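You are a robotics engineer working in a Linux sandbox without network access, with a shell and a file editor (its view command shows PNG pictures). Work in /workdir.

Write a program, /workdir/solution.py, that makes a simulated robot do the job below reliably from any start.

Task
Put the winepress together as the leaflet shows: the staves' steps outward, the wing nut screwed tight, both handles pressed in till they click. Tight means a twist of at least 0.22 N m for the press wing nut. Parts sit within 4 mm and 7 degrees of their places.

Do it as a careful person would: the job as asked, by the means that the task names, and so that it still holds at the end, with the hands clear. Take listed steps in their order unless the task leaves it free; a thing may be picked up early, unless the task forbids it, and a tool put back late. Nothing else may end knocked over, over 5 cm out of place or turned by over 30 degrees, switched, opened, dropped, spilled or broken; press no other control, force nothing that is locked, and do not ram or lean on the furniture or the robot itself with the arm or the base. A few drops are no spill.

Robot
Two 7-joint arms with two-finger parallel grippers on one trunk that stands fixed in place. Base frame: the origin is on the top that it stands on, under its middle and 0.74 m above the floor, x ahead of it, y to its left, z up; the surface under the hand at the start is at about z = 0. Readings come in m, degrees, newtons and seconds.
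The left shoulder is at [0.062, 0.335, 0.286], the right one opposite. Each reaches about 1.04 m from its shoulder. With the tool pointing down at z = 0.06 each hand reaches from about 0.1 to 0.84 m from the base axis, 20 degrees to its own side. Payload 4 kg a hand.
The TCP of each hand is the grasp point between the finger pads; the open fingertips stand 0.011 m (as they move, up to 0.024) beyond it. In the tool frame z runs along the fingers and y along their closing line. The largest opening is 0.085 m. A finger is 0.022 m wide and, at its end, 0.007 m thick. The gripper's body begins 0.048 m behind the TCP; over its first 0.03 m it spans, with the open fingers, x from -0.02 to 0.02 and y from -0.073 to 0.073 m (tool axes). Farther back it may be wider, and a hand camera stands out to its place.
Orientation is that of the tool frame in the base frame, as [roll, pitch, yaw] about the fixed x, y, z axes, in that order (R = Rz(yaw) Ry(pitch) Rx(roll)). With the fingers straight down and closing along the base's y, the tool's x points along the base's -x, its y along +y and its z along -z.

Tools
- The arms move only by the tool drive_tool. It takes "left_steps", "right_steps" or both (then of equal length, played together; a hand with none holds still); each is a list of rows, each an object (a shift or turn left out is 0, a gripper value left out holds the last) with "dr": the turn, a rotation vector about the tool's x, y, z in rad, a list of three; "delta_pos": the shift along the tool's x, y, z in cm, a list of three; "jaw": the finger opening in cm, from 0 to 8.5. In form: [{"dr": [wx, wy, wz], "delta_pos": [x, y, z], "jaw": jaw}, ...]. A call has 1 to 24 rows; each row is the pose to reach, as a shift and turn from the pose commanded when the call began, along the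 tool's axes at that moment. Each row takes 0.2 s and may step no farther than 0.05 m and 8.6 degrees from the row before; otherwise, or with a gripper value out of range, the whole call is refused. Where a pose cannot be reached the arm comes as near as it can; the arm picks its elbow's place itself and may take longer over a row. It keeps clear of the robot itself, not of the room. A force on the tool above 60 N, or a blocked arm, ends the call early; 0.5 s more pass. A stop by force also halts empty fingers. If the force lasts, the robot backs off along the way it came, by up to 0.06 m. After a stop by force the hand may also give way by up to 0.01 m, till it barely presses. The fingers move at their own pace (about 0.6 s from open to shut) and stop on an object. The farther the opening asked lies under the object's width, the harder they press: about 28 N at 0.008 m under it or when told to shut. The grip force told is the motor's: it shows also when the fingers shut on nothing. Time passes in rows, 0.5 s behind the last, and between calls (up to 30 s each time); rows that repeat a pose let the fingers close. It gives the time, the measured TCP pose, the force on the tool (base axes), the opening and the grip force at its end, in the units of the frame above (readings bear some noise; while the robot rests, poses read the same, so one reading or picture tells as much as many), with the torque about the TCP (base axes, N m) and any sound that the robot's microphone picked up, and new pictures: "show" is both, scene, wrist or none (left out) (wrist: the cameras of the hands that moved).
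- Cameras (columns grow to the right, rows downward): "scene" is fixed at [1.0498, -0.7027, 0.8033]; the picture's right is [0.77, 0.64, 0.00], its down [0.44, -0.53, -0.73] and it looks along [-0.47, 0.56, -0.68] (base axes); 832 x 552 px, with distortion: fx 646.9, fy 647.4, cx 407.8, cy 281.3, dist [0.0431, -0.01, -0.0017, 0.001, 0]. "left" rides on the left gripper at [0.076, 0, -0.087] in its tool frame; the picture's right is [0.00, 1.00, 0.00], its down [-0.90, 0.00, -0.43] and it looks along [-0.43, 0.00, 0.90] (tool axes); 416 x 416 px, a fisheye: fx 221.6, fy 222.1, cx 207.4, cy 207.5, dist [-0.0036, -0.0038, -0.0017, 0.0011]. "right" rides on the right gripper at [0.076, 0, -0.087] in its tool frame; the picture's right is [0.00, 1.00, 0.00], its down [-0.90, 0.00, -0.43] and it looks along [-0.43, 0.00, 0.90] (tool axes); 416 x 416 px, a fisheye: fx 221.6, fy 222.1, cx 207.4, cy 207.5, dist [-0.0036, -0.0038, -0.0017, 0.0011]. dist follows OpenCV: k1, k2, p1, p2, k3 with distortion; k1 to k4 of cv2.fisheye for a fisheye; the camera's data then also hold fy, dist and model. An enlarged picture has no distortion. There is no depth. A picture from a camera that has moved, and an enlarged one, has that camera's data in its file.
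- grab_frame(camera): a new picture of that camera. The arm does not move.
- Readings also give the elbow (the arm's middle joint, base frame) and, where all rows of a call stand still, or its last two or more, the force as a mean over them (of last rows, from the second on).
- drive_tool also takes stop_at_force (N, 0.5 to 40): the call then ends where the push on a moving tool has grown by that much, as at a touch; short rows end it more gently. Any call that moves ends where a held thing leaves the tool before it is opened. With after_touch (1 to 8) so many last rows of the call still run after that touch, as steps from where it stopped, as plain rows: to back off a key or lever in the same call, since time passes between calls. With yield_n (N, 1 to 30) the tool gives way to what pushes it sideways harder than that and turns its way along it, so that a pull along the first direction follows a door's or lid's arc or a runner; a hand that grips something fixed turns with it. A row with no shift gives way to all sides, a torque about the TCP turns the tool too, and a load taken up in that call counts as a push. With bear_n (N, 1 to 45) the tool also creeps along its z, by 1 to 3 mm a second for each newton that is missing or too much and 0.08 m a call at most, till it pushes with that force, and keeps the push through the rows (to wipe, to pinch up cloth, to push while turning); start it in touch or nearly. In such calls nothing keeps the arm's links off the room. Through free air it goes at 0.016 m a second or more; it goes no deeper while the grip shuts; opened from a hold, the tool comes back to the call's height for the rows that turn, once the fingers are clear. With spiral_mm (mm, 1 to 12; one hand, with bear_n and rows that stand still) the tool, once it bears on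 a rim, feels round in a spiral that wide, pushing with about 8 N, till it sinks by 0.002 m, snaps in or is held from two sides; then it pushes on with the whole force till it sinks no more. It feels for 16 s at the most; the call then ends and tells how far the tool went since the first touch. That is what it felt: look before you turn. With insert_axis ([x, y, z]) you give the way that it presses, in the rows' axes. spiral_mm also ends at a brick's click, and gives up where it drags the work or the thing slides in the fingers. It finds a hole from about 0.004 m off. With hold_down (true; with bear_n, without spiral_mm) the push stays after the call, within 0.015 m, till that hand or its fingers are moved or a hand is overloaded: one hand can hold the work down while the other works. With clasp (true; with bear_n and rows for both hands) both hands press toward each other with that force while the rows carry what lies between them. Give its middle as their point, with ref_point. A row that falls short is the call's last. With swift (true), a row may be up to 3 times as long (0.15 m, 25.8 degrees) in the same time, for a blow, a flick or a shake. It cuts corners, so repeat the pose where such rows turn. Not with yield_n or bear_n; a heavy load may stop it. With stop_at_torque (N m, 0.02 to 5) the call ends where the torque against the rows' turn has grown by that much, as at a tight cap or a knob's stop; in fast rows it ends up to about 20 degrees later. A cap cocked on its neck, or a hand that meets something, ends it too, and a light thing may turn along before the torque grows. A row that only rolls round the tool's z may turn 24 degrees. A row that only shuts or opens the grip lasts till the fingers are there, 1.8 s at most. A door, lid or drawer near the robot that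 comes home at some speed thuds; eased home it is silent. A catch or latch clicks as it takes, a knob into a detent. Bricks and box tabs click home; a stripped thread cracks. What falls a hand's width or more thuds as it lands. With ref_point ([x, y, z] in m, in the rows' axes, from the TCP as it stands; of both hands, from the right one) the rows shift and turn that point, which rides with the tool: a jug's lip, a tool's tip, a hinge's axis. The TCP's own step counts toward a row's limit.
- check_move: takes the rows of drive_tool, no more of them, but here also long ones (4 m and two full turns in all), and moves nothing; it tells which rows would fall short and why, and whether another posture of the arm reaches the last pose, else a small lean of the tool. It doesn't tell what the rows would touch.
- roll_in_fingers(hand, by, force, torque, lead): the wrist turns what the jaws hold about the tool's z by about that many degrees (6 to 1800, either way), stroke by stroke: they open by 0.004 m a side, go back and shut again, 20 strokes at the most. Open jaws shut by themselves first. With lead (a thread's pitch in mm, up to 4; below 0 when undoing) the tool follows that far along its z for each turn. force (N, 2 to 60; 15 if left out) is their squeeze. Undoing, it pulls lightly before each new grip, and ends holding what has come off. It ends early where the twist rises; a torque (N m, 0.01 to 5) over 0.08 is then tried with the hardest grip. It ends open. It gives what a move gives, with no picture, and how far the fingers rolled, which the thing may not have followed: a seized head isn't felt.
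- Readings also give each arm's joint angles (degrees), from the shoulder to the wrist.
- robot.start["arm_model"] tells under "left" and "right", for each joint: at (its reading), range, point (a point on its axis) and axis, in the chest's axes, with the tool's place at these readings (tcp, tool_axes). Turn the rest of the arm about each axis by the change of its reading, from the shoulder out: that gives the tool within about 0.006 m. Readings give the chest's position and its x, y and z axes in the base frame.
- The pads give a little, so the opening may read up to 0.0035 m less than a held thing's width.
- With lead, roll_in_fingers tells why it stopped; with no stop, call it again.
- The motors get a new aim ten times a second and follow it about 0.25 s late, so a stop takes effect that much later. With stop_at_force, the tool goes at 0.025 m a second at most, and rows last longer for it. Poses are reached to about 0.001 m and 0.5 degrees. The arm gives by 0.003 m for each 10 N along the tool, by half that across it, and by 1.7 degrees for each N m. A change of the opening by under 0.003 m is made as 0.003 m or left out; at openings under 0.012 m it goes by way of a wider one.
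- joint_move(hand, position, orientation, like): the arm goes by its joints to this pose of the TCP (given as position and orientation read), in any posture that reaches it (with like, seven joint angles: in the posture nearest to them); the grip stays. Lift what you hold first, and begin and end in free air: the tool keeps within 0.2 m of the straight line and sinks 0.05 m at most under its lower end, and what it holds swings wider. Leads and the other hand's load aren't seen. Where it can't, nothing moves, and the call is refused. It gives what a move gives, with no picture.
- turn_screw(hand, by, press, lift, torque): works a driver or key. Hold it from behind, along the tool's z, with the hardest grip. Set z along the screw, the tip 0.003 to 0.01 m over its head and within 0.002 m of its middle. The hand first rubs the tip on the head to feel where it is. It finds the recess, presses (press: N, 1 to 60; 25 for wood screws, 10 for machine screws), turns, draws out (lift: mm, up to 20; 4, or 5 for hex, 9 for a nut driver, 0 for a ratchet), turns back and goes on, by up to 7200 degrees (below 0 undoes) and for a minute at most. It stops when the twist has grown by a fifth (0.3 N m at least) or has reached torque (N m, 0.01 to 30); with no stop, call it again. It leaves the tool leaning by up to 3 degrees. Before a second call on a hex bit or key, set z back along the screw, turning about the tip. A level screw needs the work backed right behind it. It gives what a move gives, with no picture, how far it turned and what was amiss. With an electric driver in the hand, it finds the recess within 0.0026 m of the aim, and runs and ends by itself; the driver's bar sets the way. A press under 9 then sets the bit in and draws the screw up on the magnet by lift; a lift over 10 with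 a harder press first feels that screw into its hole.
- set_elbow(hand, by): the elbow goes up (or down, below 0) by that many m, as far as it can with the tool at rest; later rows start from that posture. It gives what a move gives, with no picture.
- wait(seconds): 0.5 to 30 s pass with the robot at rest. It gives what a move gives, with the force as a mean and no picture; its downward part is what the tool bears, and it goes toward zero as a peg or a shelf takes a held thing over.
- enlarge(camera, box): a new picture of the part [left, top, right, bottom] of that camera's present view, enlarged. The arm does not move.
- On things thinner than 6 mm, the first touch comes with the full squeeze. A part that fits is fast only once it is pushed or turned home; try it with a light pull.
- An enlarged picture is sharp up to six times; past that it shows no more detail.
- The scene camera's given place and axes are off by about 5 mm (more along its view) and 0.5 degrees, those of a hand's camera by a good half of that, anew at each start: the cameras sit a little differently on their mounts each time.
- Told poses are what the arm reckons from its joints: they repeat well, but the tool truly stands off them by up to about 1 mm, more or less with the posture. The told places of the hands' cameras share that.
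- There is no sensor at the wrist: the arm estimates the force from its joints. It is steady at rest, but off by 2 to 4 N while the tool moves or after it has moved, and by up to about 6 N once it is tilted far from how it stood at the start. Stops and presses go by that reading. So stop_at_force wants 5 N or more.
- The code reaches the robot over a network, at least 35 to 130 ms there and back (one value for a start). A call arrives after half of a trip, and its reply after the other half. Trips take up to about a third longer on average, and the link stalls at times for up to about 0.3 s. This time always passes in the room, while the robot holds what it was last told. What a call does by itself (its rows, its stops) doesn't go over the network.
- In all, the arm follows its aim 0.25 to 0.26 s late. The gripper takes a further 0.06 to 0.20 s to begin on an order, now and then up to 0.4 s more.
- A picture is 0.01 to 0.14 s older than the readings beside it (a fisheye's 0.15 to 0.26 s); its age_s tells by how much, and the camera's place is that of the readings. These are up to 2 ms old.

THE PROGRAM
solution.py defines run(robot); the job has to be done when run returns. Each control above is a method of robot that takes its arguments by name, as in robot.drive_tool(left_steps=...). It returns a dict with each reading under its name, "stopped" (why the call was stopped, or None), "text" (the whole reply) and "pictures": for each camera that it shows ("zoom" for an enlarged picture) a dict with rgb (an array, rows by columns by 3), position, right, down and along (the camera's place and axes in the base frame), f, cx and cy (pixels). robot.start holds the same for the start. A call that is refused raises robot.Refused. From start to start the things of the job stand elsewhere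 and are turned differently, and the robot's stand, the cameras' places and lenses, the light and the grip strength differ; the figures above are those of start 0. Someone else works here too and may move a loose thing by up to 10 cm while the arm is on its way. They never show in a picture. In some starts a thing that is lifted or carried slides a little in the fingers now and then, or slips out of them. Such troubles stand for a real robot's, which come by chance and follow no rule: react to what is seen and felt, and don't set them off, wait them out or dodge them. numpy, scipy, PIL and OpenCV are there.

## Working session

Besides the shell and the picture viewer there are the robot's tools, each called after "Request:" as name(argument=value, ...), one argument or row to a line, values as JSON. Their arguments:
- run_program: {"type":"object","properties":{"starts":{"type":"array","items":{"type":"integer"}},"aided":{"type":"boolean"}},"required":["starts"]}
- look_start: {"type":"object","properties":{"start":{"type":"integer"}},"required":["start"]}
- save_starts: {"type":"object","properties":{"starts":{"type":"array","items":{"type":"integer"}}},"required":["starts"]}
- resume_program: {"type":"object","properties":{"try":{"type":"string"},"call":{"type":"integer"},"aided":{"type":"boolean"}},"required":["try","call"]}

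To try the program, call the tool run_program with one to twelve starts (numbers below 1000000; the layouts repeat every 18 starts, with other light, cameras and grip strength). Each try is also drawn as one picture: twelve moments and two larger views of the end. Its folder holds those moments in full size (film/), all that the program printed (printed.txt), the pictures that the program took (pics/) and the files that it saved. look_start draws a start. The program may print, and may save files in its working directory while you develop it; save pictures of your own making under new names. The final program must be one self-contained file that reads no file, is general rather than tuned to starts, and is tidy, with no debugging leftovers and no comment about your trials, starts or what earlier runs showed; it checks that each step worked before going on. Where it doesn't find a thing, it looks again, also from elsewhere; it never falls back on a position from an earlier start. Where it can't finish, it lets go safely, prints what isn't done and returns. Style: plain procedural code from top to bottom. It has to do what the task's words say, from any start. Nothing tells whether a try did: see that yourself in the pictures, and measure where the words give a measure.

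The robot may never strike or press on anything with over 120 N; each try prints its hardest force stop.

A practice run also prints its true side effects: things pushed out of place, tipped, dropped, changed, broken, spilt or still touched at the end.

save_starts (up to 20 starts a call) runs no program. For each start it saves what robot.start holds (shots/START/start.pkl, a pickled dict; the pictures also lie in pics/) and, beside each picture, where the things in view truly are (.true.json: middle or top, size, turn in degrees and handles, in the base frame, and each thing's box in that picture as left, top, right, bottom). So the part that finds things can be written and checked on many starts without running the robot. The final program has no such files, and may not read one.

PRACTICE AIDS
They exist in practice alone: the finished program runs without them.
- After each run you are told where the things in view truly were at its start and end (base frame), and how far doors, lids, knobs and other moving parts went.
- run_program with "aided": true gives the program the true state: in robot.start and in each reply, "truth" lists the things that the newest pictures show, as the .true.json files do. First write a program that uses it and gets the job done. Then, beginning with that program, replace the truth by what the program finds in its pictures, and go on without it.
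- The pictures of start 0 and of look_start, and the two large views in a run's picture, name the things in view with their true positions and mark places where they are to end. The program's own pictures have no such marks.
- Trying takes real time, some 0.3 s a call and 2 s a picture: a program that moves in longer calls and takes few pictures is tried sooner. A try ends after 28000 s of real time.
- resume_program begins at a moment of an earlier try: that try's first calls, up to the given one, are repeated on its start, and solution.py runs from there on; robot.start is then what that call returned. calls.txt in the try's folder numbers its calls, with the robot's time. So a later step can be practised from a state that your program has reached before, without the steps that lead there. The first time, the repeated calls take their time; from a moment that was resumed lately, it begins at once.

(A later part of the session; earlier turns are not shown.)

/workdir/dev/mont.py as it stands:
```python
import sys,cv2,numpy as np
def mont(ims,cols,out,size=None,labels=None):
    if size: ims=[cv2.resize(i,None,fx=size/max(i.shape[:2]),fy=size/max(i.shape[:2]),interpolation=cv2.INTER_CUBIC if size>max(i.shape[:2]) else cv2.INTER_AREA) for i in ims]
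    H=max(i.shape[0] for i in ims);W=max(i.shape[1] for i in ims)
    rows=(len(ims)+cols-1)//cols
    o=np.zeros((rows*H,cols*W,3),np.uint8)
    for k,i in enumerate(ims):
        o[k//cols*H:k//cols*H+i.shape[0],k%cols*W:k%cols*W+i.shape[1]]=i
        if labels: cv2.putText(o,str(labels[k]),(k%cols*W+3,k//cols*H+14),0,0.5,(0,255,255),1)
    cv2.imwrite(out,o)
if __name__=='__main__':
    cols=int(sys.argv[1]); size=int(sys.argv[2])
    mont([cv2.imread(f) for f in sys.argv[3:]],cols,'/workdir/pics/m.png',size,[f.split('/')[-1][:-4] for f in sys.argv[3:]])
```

```bash
cd /workdir; cut -c1-230 runs/023_start0/log.txt | awk 'NR<=16 || /== 10/{p=(NR>16)} NR<=16||p' | head -150
```

```text
world [56s #47 230r] stand(532,-80,-0;-120,0|0.98) mat(570,233,0;-3,0|0.80) rack(560,-355,0;-0,0|0.54) leaflet(374,-29,-0;1,0|0.73) tub(367,-628,0;-0,0|0.97) plate(459,-470,9;-2,0|1.30) collar(417,-289,9;-0,0|1.30) block(515,-257,
== 0 stave [56s #47 230r]
  sight [99s #50 245r] [ 0.54 -0.9   0.  ] [ 0.   -0.    0.57] z 8.0 tilt 0 0.91
  take [99s #50 245r] right [ 612.76 -243.79  113.11] cost 1.2 crowd 0.0 lean 0,0 w 11 jaw 23 
  watch [109s #59 272r] [ 0.02 -1.09 -1.21] [ 1.07 -0.11  0.31] st [-0.07  0.02] 0.0 stave=0.95/304 stand=0.98/826
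  watch [110s #62 279r] [-0.47  0.77 -0.27] [-0.2   0.21  0.09] st [ 0.69 -0.24] -0.0 stave=0.96/279 stand=0.96/593
  push [114s #64 289r] True [ 0.16 -0.33  1.53] F [-1.  -0.7  5.3] o 0.0109 q [ 15  48 -25  70  20  66  74]
  seat [117s #68 298r] [0.23 0.25 1.03] [0.21 0.04 0.45] st [-0.1   0.16] stave=0.96/293 stand=0.98/493
== 1 stave [117s #68 298r]
  sight [121s #71 306r] [ 0.69 -0.95  0.  ] [ 0.   -0.    0.94] z 8.0 tilt 0 0.92
  take [121s #71 306r] right [ 682.92 -244.13  113.11] cost 1.3 crowd 0.0 lean 0,0 w 11 jaw 23 
  watch [132s #80 330r] [ 0.53 -0.01 -2.1 ] [0.6  0.4  1.83] st [-0.52 -0.2 ] -0.1 stave=0.95/275 stand=0.95/1134
  watch [134s #83 336r] [ 0.04 -0.3   0.55] [0.08 0.38 0.17] st [0.24 0.05] -0.0 stave=0.90/219 stand=0.96/682
      [137s #85 343r] lower r [557.  -34.2 156.3] F [-1.3  1.   0.5] Tz 0.04 o 0.0109 stopped in row 5 (right hand): the force on the tool changed by as much as was asked; the commanded pose now lies on the row's line, as far alon
      [140s #86 354r] push_in r [557.7 -34.9 140.8] F [0.  0.  0.3] Tz 0.09 o 0.0109 the right tool went since the first touch: [0.0004, -0.0006, -0.0157] stopped in row 2 (right hand): it sank and bears again, or is held from two
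  push [141s #87 357r] True [0.65 0.41 1.28] F [-0.9 -0.7  5.1] o 0.0109 q [ 15  48 -31  71  25  67 104]
== 10 wide [360s #266 865r]
  sight [372s #271 882r] [-0.07  0.05 -0.42] [0.04 0.05 0.21] z 8.0 tilt 0 0.89
  take [372s #271 882r] left [655.59 251.73  34.59] cost 0.5 crowd 0.0 lean 0,0 w 13 jaw 25 
  watch [383s #280 904r] [0.35 0.57 0.3 ] [-0.21 -0.    1.2 ] st [-1.15  0.41] 0.1 wide=0.89/568 stand=0.87/2211
  watch [385s #284 911r] [-0.04 -0.58 -0.53] [ 0.05 -0.17 -0.55] st [0.13 0.08] -0.0 wide=0.88/827 stand=0.88/3195
  push [390s #286 924r] True [0.38 0.1  0.69] F [-1.8  1.8  4.6] o 0.014 q [ 24  53 -20  64  17  66  75]
  seat [393s #290 932r] [0.34 0.01 0.51] [-0.13 -0.42  0.43] st [0.35 0.38] wide=0.92/296 stand=0.92/2241
== 11 narrow [393s #290 932r]
  sight [398s #294 940r] [-0.55  0.94 -0.61] [0.03 0.08 0.09] z 8.0 tilt 0 0.86
  take [398s #294 940r] left [483.27 216.11  34.58] cost 0.4 crowd 0.0 lean 0,0 w 14 jaw 26 
  watch [412s #303 973r] [ 2.07 -0.77  0.04] [0.23 0.25 0.94] st [-0.47 -0.26] 0.0 narrow=0.93/560 stand=0.85/2233
  watch [413s #307 981r] [-0.28  0.77 -0.22] [-0.18 -0.08 -0.32] st [0.27 0.35] -0.0 narrow=0.92/587 stand=0.85/3142
  push [417s #309 996r] True [ 0.99 -0.31  0.02] F [-0.5  2.5  4.8] o 0.014 q [ 41  50  17  61 -14  71 -87]
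  seat [420s #313 1006r] [-0.43  0.82  0.67] [ 0.06 -0.03  0.55] st [ 0.29 -0.25] narrow=0.88/329 stand=0.89/2094
== 12 plate [420s #313 1006r]
  sight [430s #318 1029r] [-0.01  0.17 -0.75] [ 0.    0.08 -0.3 ] z 8.0 tilt 0 0.96
  take [430s #318 1029r] right [ 458.92 -469.86   68.28] cost 0.2 crowd 0.0 lean 0,0 w 30 jaw 42 
  watch [442s #327 1059r] [ 0.16 -0.13  0.26] [-0.16 -0.09  0.  ] st [-0.44 -0.13] 0.1 plate=0.98/210 stand=0.88/1902
  watch [444s #330 1065r] [ 0.09 -0.    0.08] [0.07 0.27 0.  ] st [ 0.05 -0.28] 0.1 plate=0.97/279 stand=0.88/859
  push [451s #332 1089r] True [-0.2  -0.57 -2.  ] F [-0.5  2.  -1.2] o 0.0296 q [23 40 -8 82  6 58 -2]
  seat [453s #336 1096r] [-0.11  0.49  0.11] [-0.05 -0.31  0.07] st [ 0.51 -0.17] plate=0.91/156 stand=0.89/2006
== 13 block [453s #336 1096r]
  sight [458s #340 1104r] [ 0.38  1.01 -0.33] [ 1.12 -0.02 -0.03] z 8.0 tilt 0 0.98
  take [458s #340 1104r] right [ 515.26 -256.46   42.75] cost 0.0 crowd 0.0 lean 0,0 w 44 jaw 56 
  watch [470s #349 1135r] [ 0.03 -0.76 -0.35] [ 0.66 -0.08  0.71] st [-0.54  0.23] -0.0 block=0.93/153 stand=0.89/2105
  watch [472s #352 1141r] [-0.48  0.7   0.02] [0.14 0.76 0.08] st [-0.15 -0.72] -0.0 block=0.93/210 stand=0.88/1249
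  push [478s #354 1160r] True [-0.11  0.4   0.64] F [-0.5  0.7  4.1] o 0.0441 q [ 20  41 -15  82  12  59  24]
  seat [480s #358 1170r] [-0.33  0.07 -0.26] [-0.9  -0.09 -0.05] st [0.83 0.23] block=0.97/200 stand=0.90/1422
== 14 block [480s #358 1170r]
  sight [485s #361 1178r] [0.12 0.49 0.68] [ 2.02  1.49 -0.1 ] z 8.0 tilt 0 1.00
  take [485s #361 1178r] right [ 486.99 -382.04   42.75] cost 0.1 crowd 0.0 lean 0,0 w 44 jaw 56 
  watch [496s #370 1211r] [ 0.09 -0.24 -0.85] [0.45 0.06 0.61] st [-0.74  0.3 ] 0.1 block=0.94/149 stand=0.88/2074
  watch [498s #373 1218r] [0.12 0.15 0.64] [-0.21 -0.07  0.09] st [ 0.16 -0.23] -0.0 block=0.95/214 stand=0.88/1235
  push [503s #375 1234r] True [ 0.05 -0.16 -0.27] F [-0.2  0.   4.6] o 0.0441 q [ 18  39 -16  80  12  62  24]
  seat [506s #379 1247r] [-0.3  -0.04 -0.81] [-0.87 -0.69  0.04] st [-0.07  0.01] block=0.95/229 stand=0.89/1569
== 15 collar [506s #379 1247r]
  sight [510s #382 1256r] [ 0.   -1.03 -1.39] [-0.34 -0.25 -0.  ] z 8.0 tilt 0 0.99
  take [510s #382 1256r] right [ 417.36 -290.38   32.97] cost 0.8 crowd 0.0 lean 0,0 w 38 jaw 50 
  watch [522s #391 1282r] [ 1.18 -0.32 -0.53] [ 0.08 -0.49  0.  ] st [0.28 0.01] -0.1 collar=0.93/88 stand=0.71/2079
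  watch [523s #394 1287r] [ 0.11 -0.05 -1.22] [0.3  0.41 0.  ] st [-1.82  0.86] 0.0 collar=0.97/152 stand=0.72/1660
  push [527s #396 1302r] True [ 1.04 -0.47 -2.38] F [ 3.   0.5 -0.4] o 0.0378 q [ 25  37  -6  80   4  64 -32]
Trying again: the press is not where it was.
world [534s #414 1337r] stand(532,-80,-0;-121,0|0.98) mat(570,233,0;-3,0|0.80) rack(560,-355,0;-0,0|0.54) leaflet(374,-29,-0;1,0|0.73) tub(367,-628,0;-0,0|0.97) nut(679,371,9;134,1|1.21) handle(542,182,16;179,82|0.94) handle(427,1
  sight [546s #417 1349r] [-0.92 -4.9  -1.76] [-12.84  15.58  46.3 ] z 154.8 tilt 20 0.74
  take [546s #417 1349r] right [532.6  -77.4  179.36] cost 0.9 crowd 0.5 lean 20,0 w 38 jaw 50 
      [554s #422 1377r] go r [533.1 -76.9 195.1] F [0.5 2.6 0.4] Tz -0.05 o 0.0129 stopped in row 3 (right hand): the held thing left the tool; 
Trying again: the thrust collar slipped out of the fingers.
      [555s #423 1383r] go r [533.1 -76.5 267.8] F [-1.4  2.3  0.2] Tz 0.17 o 0.0 stopped in row 3 (right hand): the held thing left the tool; 
Trying again: the right arm was stopped: stopped in row 3 (right hand): the held thing left the tool; the commanded pose is now the measured one.
world [558s #434 1414r] stand(532,-80,-0;-122,0|0.98) mat(570,233,0;-3,0|0.80) rack(560,-355,0;-0,0|0.54) leaflet(374,-29,-0;1,0|0.73) tub(367,-628,0;-0,0|0.97) nut(679,371,9;134,1|1.21) handle(542,182,16;179,82|0.94) handle(427,1
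Trying again: the thrust collar was not found.
world [684s #583 1781r] stand(532,-80,-0;-125,0|0.98) mat(570,233,0;-3,0|0.80) rack(560,-355,0;-0,0|0.54) leaflet(374,-29,-0;1,0|0.73) tub(367,-628,0;-0,0|0.97) nut(679,371,9;134,1|1.21) handle(542,182,16;179,82|0.94) handle(427,1
Trying again: the thrust collar was not found.
world [811s #732 2131r] stand(532,-80,-0;-133,0|0.98) mat(570,233,0;-3,0|0.80) rack(560,-355,0;-0,0|0.54) leaflet(374,-29,-0;1,0|0.73) tub(367,-628,0;-0,0|0.97) nut(679,371,9;134,1|1.21) handle(542,182,16;179,82|0.94) handle(427,1
Trying again: the thrust collar was not found.
world [938s #881 2481r] stand(532,-80,-0;-152,0|0.98) mat(570,233,0;-3,0|0.80) rack(560,-355,0;-0,0|0.54) leaflet(374,-29,-0;1,0|0.73) tub(367,-628,0;-0,0|0.97) nut(679,371,9;134,1|1.21) handle(542,182,16;179,82|0.94) handle(427,1
Trying again: the thrust collar was not found.
world [1065s #1030 2805r] stand(532,-80,-0;178,0|0.98) mat(570,233,0;-3,0|0.80) rack(560,-355,0;-0,0|0.54) leaflet(374,-29,-0;1,0|0.73) tub(367,-628,0;-0,0|0.97) nut(679,371,9;134,1|1.21) handle(542,182,16;179,82|0.94) handle(427,
Trying again: the thrust collar was not found.
Stopped: the thrust collar could not be fitted. Not done: thrust collar, wing nut, handle, handle.
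END [1193s #1170 3131r] 15 stand [532.4  -80.42  -0.  ] [  -0.      0.   -119.59]
    stave r 55.7 z 37.0 tilt 0.2 yaw 144.4;    stave r 55.7 z 35.7 tilt 0.2 yaw -178.2;    stave r 55.5 z 36.9 tilt 0.2 yaw 108.0;    stave r 55.5 z 36.3 tilt 0.1 yaw -145.0;    stave r 55.9 z 36.8 tilt 0.2 yaw 71.5;    stave r 55
```

```bash
cd /workdir; echo S2; awk '/== 5/{p=1} p' runs/023_start2/log.txt | cut -c1-250 | head -50; for k in 3 4; do echo S$k; grep -E "^(Try|Stop|END|Trace|  File|[A-Za-z]*Error)|push_in|False" runs/023_start$k/log.txt | cut -c1-170 | head -24; done
```

```text
S2
== 5 stave [230s #155 558r]
  sight [236s #158 568r] [ -0.03 -11.39  11.43] [-0.  -0.  -6.2] z 19.4 tilt 0 0.76
  take [236s #158 568r] right [ 584.54 -315.92  124.54] cost 1.1 crowd 0.0 lean 0,0 w 11 jaw 23 
Trying again: the stave cannot be made out in the fingers.
world [255s #172 622r] stand(530,6,-0;-84,0|0.97) mat(466,287,0;-1,0|0.70) rack(463,-305,0;-0,0|0.57) leaflet(264,-12,0;-0,0|0.77) tub(267,-579,-0;-0,0|0.94) block(415,-286,9;0,2|1.32) plate(375,-387,9;-4,0|1.25) collar(269,-276,1;0,1|1.24) nut(562,3
Trying again: the stave cannot be made out in the fingers.
world [263s #180 645r] stand(530,6,-0;-84,0|0.97) mat(466,287,0;-1,0|0.70) rack(463,-305,0;-0,0|0.57) leaflet(264,-12,0;-0,0|0.77) tub(267,-579,-0;-0,0|0.94) block(415,-286,9;0,2|1.32) plate(375,-387,9;-4,0|1.25) collar(269,-276,1;0,1|1.24) nut(562,3
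Trying again: there is no room to put the stave down.
world [263s #183 649r] stand(530,6,-0;-84,0|0.97) mat(466,287,0;-1,0|0.70) rack(463,-305,0;-0,0|0.57) leaflet(264,-12,0;-0,0|0.77) tub(267,-579,-0;-0,0|0.94) block(415,-286,9;0,2|1.32) plate(375,-387,9;-4,0|1.25) collar(269,-276,1;0,1|1.24) nut(562,3
Trying again: the stave cannot be made out in the fingers.
world [272s #190 670r] stand(530,6,-0;-84,0|0.97) mat(466,287,0;-1,0|0.70) rack(463,-305,0;-0,0|0.57) leaflet(264,-12,0;-0,0|0.77) tub(267,-579,-0;-0,0|0.94) block(415,-286,9;0,2|1.32) plate(375,-387,9;-4,0|1.25) collar(269,-276,1;0,1|1.24) nut(562,3
Trying again: the stave cannot be made out in the fingers.
world [281s #198 694r] stand(530,6,-0;-84,0|0.97) mat(466,287,0;-1,0|0.70) rack(463,-305,0;-0,0|0.57) leaflet(264,-12,0;-0,0|0.77) tub(267,-579,-0;-0,0|0.94) block(415,-286,9;0,2|1.32) plate(375,-387,9;-4,0|1.25) collar(269,-276,1;0,1|1.24) nut(562,3
Trying again: there is no room to put the stave down.
world [281s #201 697r] stand(530,6,-0;-84,0|0.97) mat(466,287,0;-1,0|0.70) rack(463,-305,0;-0,0|0.57) leaflet(264,-12,0;-0,0|0.77) tub(267,-579,-0;-0,0|0.94) block(415,-286,9;0,2|1.32) plate(375,-387,9;-4,0|1.25) collar(269,-276,1;0,1|1.24) nut(562,3
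Trying again: the stave cannot be made out in the fingers.
world [290s #209 720r] stand(530,6,-0;-84,0|0.97) mat(466,287,0;-1,0|0.70) rack(463,-305,0;-0,0|0.57) leaflet(264,-12,0;-0,0|0.77) tub(267,-579,-0;-0,0|0.94) block(415,-286,9;0,2|1.32) plate(375,-387,9;-4,0|1.25) collar(269,-276,1;0,1|1.24) nut(562,3
Trying again: the stave cannot be made out in the fingers.
Stopped: the stave could not be fitted. Not done: stave, stave, stave, stave, stave, wide hoop, narrow hoop, press plate, press block, press block, thrust collar, wing nut, handle, handle.
The right hand could not be cleared: there is no room to put the stave down.
END [294s #212 729r] 5 stand [530.15   6.03   0.  ] [  0.    -0.   -83.94]
    stave r 55.2 z 37.5 tilt 0.4 yaw 108.3;    stave r 54.8 z 37.3 tilt 0.7 yaw 143.4;    stave r 55.8 z 37.1 tilt 0.1 yaw 71.9;    stave r 55.4 z 36.9 tilt 0.1 yaw 179.2;    stave r 55.6 z 37.0 tilt 0.0 yaw 35.4;
S3
      [190s #108 472r] push_in r [435.9  61.8 139.9] F [-2.  -1.7  9. ] Tz -0.11 o 0.0109 the right tool went since the first touch: [0.0002, 0.0014, -0.0016]
      [372s #240 916r] push_in r [382.8  -6.5 139.5] F [-0.7  2.   8.3] Tz 0.1 o 0.0109 the right tool went since the first touch: [0.0005, -0.0002, -0.0019]
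      [577s #400 1518r] push_in r [437.6   7.  175.7] F [-1.  -0.9  0.4] Tz -0.04 o 0.0371 the right tool went since the first touch: [-0.0005, -0.0007, -0.0003] stopped 
  push [579s #401 1530r] False [-0.48 -0.61 12.08] F [-1.4 -1.1  0.6] o 0.0371 q [ 34  39  -6  76  -5  73 -40]
Trying again: the press is not where it was.
Trying again: the press is not where it was.
Trying again: the press is not where it was.
Trying again: the press is not where it was.
Trying again: the thrust collar sat awry in the fingers.
Trying again: the press is not where it was.
Trying again: the press is not where it was.
Trying again: the press is not where it was.
Stopped: the thrust collar could not be fitted. Not done: thrust collar, wing nut, handle, handle.
END [782s #534 2201r] 15 stand [423.4   40.75  -0.  ] [-0.    0.   68.34]
S4
Trying again: the press is not where it was.
Trying again: no grip was found for the thrust collar.
Trying again: no grip was found for the thrust collar.
Trying again: no grip was found for the thrust collar.
Trying again: no grip was found for the thrust collar.
Trying again: no grip was found for the thrust collar.
Trying again: the fingers missed the thrust collar.
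Trying again: the fingers missed the thrust collar.
Stopped: the thrust collar could not be fitted. Not done: thrust collar, wing nut, handle, handle.
END [675s #491 1725r] 15 stand [566.92  71.55   0.  ] [   0.     -0.   -155.41]
```

```bash
cd /workdir; grep -E "sight|seat|push " runs/023_start2/log.txt | cut -c1-150 | head -16; ls runs/023_start2/*.jpg | sed -n '38,46p'; echo; awk '/== 0 /{p=1} /== 3 /{p=0} p' runs/023_start3/log.txt | cut -c1-170;  grep -E "^  (watch|seat)" runs/023_start3/log.txt | awk -F'st \\[' '{print $2}' | cut -d']' -f1 | tr '\n' ';'; grep world runs/023_start3/log.txt | cut -c1-90 | head -2
python3 dev/mont.py 4 400 $(ls runs/023_start2/*_5_*.jpg | head -3) $(ls runs/023_start2/*_4_sight*.jpg)
```

```text
  sight [100s #50 258r] [-2.33 -0.52 -0.  ] [-0.   -0.    0.79] z 8.0 tilt 0 0.94
  push [117s #64 307r] True [ 0.02 -0.16  1.93] F [-0.1  0.9  1.5] o 0.0108 q [ 25  53 -23  57  19  72  69]
  seat [120s #68 314r] [-0.21  0.05  1.48] [0.37 0.21 0.33] st [-0.37  0.36] stave=0.96/305 stand=0.98/425
  sight [124s #71 321r] [-2.74 -0.66  0.  ] [-0.   -0.    0.84] z 8.0 tilt 0 0.94
  push [142s #85 363r] True [ 0.35 -0.17  2.02] F [-0.8 -0.4  5.2] o 0.0108 q [ 25  54 -31  57  25  74 100]
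  seat [144s #89 370r] [-0.62 -0.99  1.33] [-0.49  0.54 -0.57] st [ 0.24 -0.25] stave=0.97/250 stand=0.94/589
  sight [150s #93 379r] [-2.64 -0.8  -0.  ] [-0.   -0.    0.99] z 8.0 tilt 0 0.95
  push [168s #107 419r] True [0.35 0.51 1.24] F [-0.8  0.2  5.8] o 0.0108 q [ 25  50 -16  61  14  70  37]
  seat [170s #111 426r] [ 0.34 -0.23  1.05] [-0.05  0.13 -0.06] st [0.29 0.07] stave=0.93/263 stand=0.96/560
  sight [178s #115 442r] [-3.41  0.36 -0.  ] [-0.   -0.   -0.47] z 8.0 tilt 0 0.94
  push [200s #129 489r] True [0.35 0.06 2.68] F [-0.2  0.2  1. ] o 0.0108 q [ 40  48   1  63  -1  69 -33]
  seat [202s #133 496r] [-0.02 -0.14  0.88] [ 0.12 -0.05 -0.81] st [-0.07  0.02] stave=0.98/201 stand=0.96/720
  sight [208s #137 506r] [-2.79 -0.42  0.  ] [-0.   -0.    0.08] z 8.0 tilt 0 0.92
  push [227s #151 550r] True [0.3  0.11 1.31] F [-2.5  0.1  4.1] o 0.0108 q [26 46 -8 69  7 66  7]
  seat [230s #155 558r] [0.12 0.29 0.96] [-0.01 -0.   -0.55] st [0.04 0.06] stave=0.95/252 stand=0.96/647
  sight [236s #158 568r] [ -0.03 -11.39  11.43] [-0.  -0.  -6.2] z 19.4 tilt 0 0.76
runs/023_start2/d038_5_watch_bad.jpg
runs/023_start2/d039_5_watch_bad.jpg
runs/023_start2/d040_5_watch_bad.jpg
runs/023_start2/d041_5_watch_bad.jpg
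runs/023_start2/d042_5_watch_bad.jpg
runs/023_start2/d043_5_watch_bad.jpg
runs/023_start2/d044_5_watch_bad.jpg
runs/023_start2/d045_5_watch_bad.jpg
runs/023_start2/d046_5_watch_bad.jpg

== 0 stave [58s #47 231r]
  sight [98s #50 248r] [ 1.74  0.76 -0.  ] [-0.    0.   -0.45] z 8.0 tilt 0 0.96
  take [98s #50 249r] right [ 562.09 -417.57  113.11] cost 1.2 crowd 0.0 lean 0,0 w 11 jaw 23 
  watch [110s #59 280r] [-0.27  1.93 -1.7 ] [-1.5  -0.05 -1.09] st [-0.19 -0.12] 0.0 stave=0.97/278 stand=0.98/898
  watch [112s #62 286r] [0.08 0.1  0.7 ] [ 0.7  -0.04 -0.38] st [0.24 0.39] -0.0 stave=0.96/278 stand=0.98/535
  push [116s #64 297r] True [-0.04 -0.04  1.31] F [-2.1 -1.8  5.9] o 0.0109 q [ 39  42  -7  78   5  61 -87]
  seat [118s #68 304r] [-0.04 -0.1   0.95] [-0.05  0.08 -1.09] st [0.03 0.13] stave=0.96/273 stand=0.98/481
== 1 stave [118s #68 304r]
  sight [124s #71 314r] [ 1.4  -0.53 -0.  ] [0.   0.   0.49] z 8.0 tilt 0 0.91
  take [124s #71 315r] right [ 561.98 -194.91  113.11] cost 1.1 crowd 0.0 lean 0,0 w 11 jaw 23 
  watch [136s #80 338r] [ 0.51 -1.34 -1.55] [ 0.94 -0.27  1.45] st [-0.11 -0.24] 0.0 stave=0.95/291 stand=0.94/1241
  watch [138s #83 345r] [ 0.12  0.53 -0.51] [-0.61  0.16  0.02] st [-0.03 -0.1 ] 0.0 stave=0.97/236 stand=0.97/782
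  push [142s #85 355r] True [ 0.28 -0.05  1.96] F [-2.2 -2.4  7.1] o 0.0109 q [ 18  48 -41  78  32  66  44]
  seat [145s #89 363r] [ 0.08 -0.18  1.37] [-0.08  0.15  0.87] st [0.33 0.21] stave=0.95/250 stand=0.98/694
== 2 stave [145s #89 363r]
  sight [154s #93 376r] [ 1.53  0.75 -0.  ] [-0.    0.   -0.41] z 8.0 tilt 0 0.94
  take [154s #93 377r] right [ 562.06 -249.58  113.11] cost 1.1 crowd 0.0 lean 0,0 w 11 jaw 23 
  watch [166s #102 405r] [-0.66  1.93 -1.  ] [-0.89 -0.53  0.63] st [-0.23 -0.41] -0.0 stave=0.97/283 stand=0.92/1599
  watch [168s #105 412r] [ 1.51 -1.06 -2.2 ] [0.81 0.5  0.07] st [-0.02 -0.44] 0.0 stave=0.95/240 stand=0.94/992
      [173s #107 422r] lower r [435.3  60.5 141.7] F [-0.7 -0.7  1.4] Tz 0.01 o 0.0109 stopped in row 10 (right hand): the force on the tool changed by as much as was ask
      [190s #108 472r] push_in r [435.9  61.8 139.9] F [-2.  -1.7  9. ] Tz -0.11 o 0.0109 the right tool went since the first touch: [0.0002, 0.0014, -0.0016]
  push [191s #109 476r] True [1.01 1.79 2.  ] F [-2.3 -2.6 15.5] o 0.0109 q [ 39  41 -13  80  10  60 -56]
  seat [194s #113 485r] [-0.12  0.12  0.9 ] [ 0.09  0.19 -1.07] st [0.27 0.73] stave=0.97/258 stand=0.95/837
-0.19 -0.12;0.24 0.39;0.03 0.13;-0.11 -0.24;-0.03 -0.1 ;0.33 0.21;-0.23 -0.41;-0.02 -0.44;0.27 0.73;-0.31 -0.04;0.13 0.07;-0.19  0.13; 0.1  -0.33;0.18 0.01;-0.18  0.27; 0.   -0.19;-0.   -0.15;0.17 0.23;-0.28 -0.24;0.13 0.66; 0.23 -0.38;-0.37 -0.29;0.17 0.03; 0.2  -0.09;-0.36 -0.17;0.1  0.12;-0.14  0.2 ;-0.06 -0.16;0.3  0.21; 0.1 -0.1;-0.6  -0.14;-0.01  0.14;-0.2  -0.14;0.09 0.13;0.04 0.23; 0.01 -0.37;0.29 0.07;0.39 0.35;-0.02 -0.15;-0.38 -0.38;0.3  0.81;-0.08 -0.14;-0.08 -0.54;0.13 0.29;0.43 0.33;-0.06 -0.56; 0.22 -0.06;0. 0.;0. 0.;world [58s #47 231r] stand(433,7,-0;87,0|0.98) mat(512,278,0;1,0|0.81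) rack(509,-306,0;-0,
world [585s #416 1577r] stand(433,7,-0;86,0|0.98) mat(512,278,0;1,0|0.81) rack(509,-306,0;
```

View /workdir/pics/m.png

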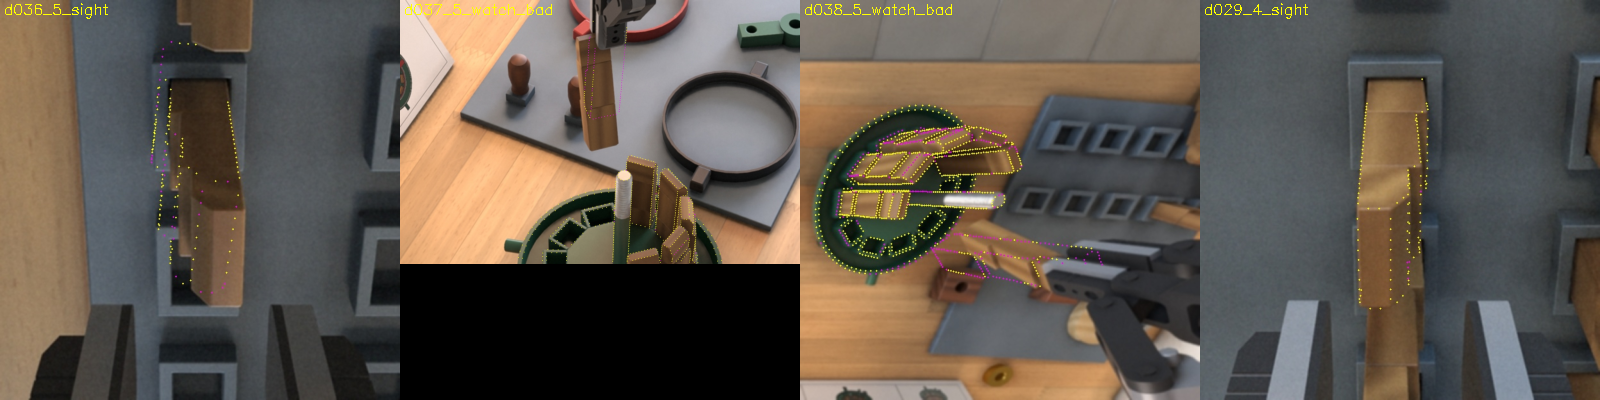

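```bash
cd /workdir; awk '/== 15 /{p=1} p' runs/023_start3/log.txt | cut -c1-200 | head -24; ls runs/023_start2/pics | sed -n '1,6p;100,104p'; grep -n "" runs/023_start2/calls.txt | sed -n '45,52p' | cut -c1-150; du -sh runs/023_start0; df -h /workdir | tail -1
```

```text
== 15 collar [547s #381 1377r]
  sight [552s #385 1386r] [-0.37  0.76 -0.63] [-0.45  0.29 -0.  ] z 0.0 tilt 0 0.98
  take [552s #385 1387r] right [ 317.75 -269.3    26.76] cost 1.1 crowd 0.0 lean 12,12 w 38 jaw 50 
  watch [565s #394 1419r] [0.81 0.38 0.51] [ 0.07  0.98 -0.04] st [-0.06 -0.56] -0.7 collar=0.93/70 stand=0.76/1502
  watch [566s #397 1425r] [-0.29  0.49  0.37] [-0.15 -0.87  0.06] st [ 0.22 -0.06] -0.5 collar=0.96/132 stand=0.55/1472
      [570s #399 1441r] lower r [438.2   7.6 175.9] F [-1.  -1.3  0.4] Tz 0.18 o 0.0371 stopped in row 9 (right hand): the force on the tool changed by as much as was asked; the commanded pose now lie
      [577s #400 1518r] push_in r [437.6   7.  175.7] F [-1.  -0.9  0.4] Tz -0.04 o 0.0371 the right tool went since the first touch: [-0.0005, -0.0007, -0.0003] stopped in row 2 (right hand): it sank
      [579s #401 1530r] lower r [437.6   7.  175.7] F [-1.4 -1.1  0.6] Tz -0.08 o 0.0371 stopped in row 4 (right hand): the force on the tool changed by as much as was asked; the commanded pose now li
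  push [579s #401 1530r] False [-0.48 -0.61 12.08] F [-1.4 -1.1  0.6] o 0.0371 q [ 34  39  -6  76  -5  73 -40]
Trying again: the press is not where it was.
world [585s #416 1577r] stand(433,7,-0;86,0|0.98) mat(512,278,0;1,0|0.81) rack(509,-306,0;-0,0|0.49) leaflet(311,17,-0;-4,0|0.73) tub(318,-581,0;1,0|0.91) nut(645,419,7;106,1|1.22) handle(419,231,15;-
Trying again: the press is not where it was.
world [599s #430 1631r] stand(433,7,-0;86,0|0.98) mat(512,278,0;1,0|0.81) rack(509,-306,0;-0,0|0.49) leaflet(311,17,-0;-4,0|0.73) tub(318,-581,0;1,0|0.91) nut(645,419,7;106,1|1.22) handle(419,231,15;-
  watch [610s #434 1648r] [-0.42  0.02 -2.27] [-0.55 -0.88  0.21] st [0. 0.] 0.0 collar=0.99/123
  sight [647s #441 1751r] [-0.93  0.2  -1.1 ] [0.07 0.13 0.  ] z 8.0 tilt 0 0.98
  take [647s #441 1785r] right [ 458.42 -326.15   32.97] cost 8.3 crowd 0.0 lean 0,0 w 38 jaw 50 
Trying again: the press is not where it was.
world [696s #461 1913r] stand(434,7,-0;84,0|0.98) mat(512,278,0;1,0|0.81) rack(509,-306,0;-0,0|0.49) leaflet(311,17,-0;-4,0|0.73) tub(318,-581,0;1,0|0.91) nut(645,419,7;106,1|1.22) handle(419,231,15;-
Trying again: the press is not where it was.
world [710s #475 1967r] stand(433,7,-0;81,0|0.98) mat(512,278,0;1,0|0.81) rack(509,-306,0;-0,0|0.49) leaflet(311,17,-0;-4,0|0.73) tub(318,-581,0;1,0|0.91) nut(645,419,7;106,1|1.22) handle(419,231,15;-
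  watch [722s #479 1985r] [ 0.7   0.69 -1.67] [-0.59 -0.41 -0.01] st [0. 0.] 0.0 collar=0.98/135
      [725s #481 1994r] lower r [ 457.8 -325.9   32.5] F [-0.8 -1.9  0.2] Tz -0.01 o 0.0371 stopped in row 6 (right hand): the force on the tool changed by as much as was asked; the commanded pose now
Trying again: the thrust collar sat awry in the fingers.
world [730s #494 2028r] stand(433,7,-0;78,0|0.98) mat(512,278,0;1,0|0.81) rack(509,-306,0;-0,0|0.49) leaflet(311,17,-0;-4,0|0.73) tub(318,-581,0;1,0|0.91) nut(645,419,7;106,1|1.22) handle(419,231,15;-
000_left.json
000_left.png
000_right.json
000_right.png
000_scene.json
000_scene.png
108_zoom.png
113_zoom.json
113_zoom.png
122_zoom.json
122_zoom.png
45:45 89.2 s enlarge
46:46 91.7 s enlarge
47:47 91.8 s enlarge
48:48 98.0 s drive_tool
49:49 100.2 s drive_tool
50:50 100.3 s enlarge
51:51 101.6 s drive_tool
52:52 102.6 s drive_tool
335M	runs/023_start0
/dev/vda        252G  3.9G   78G   5% /
```

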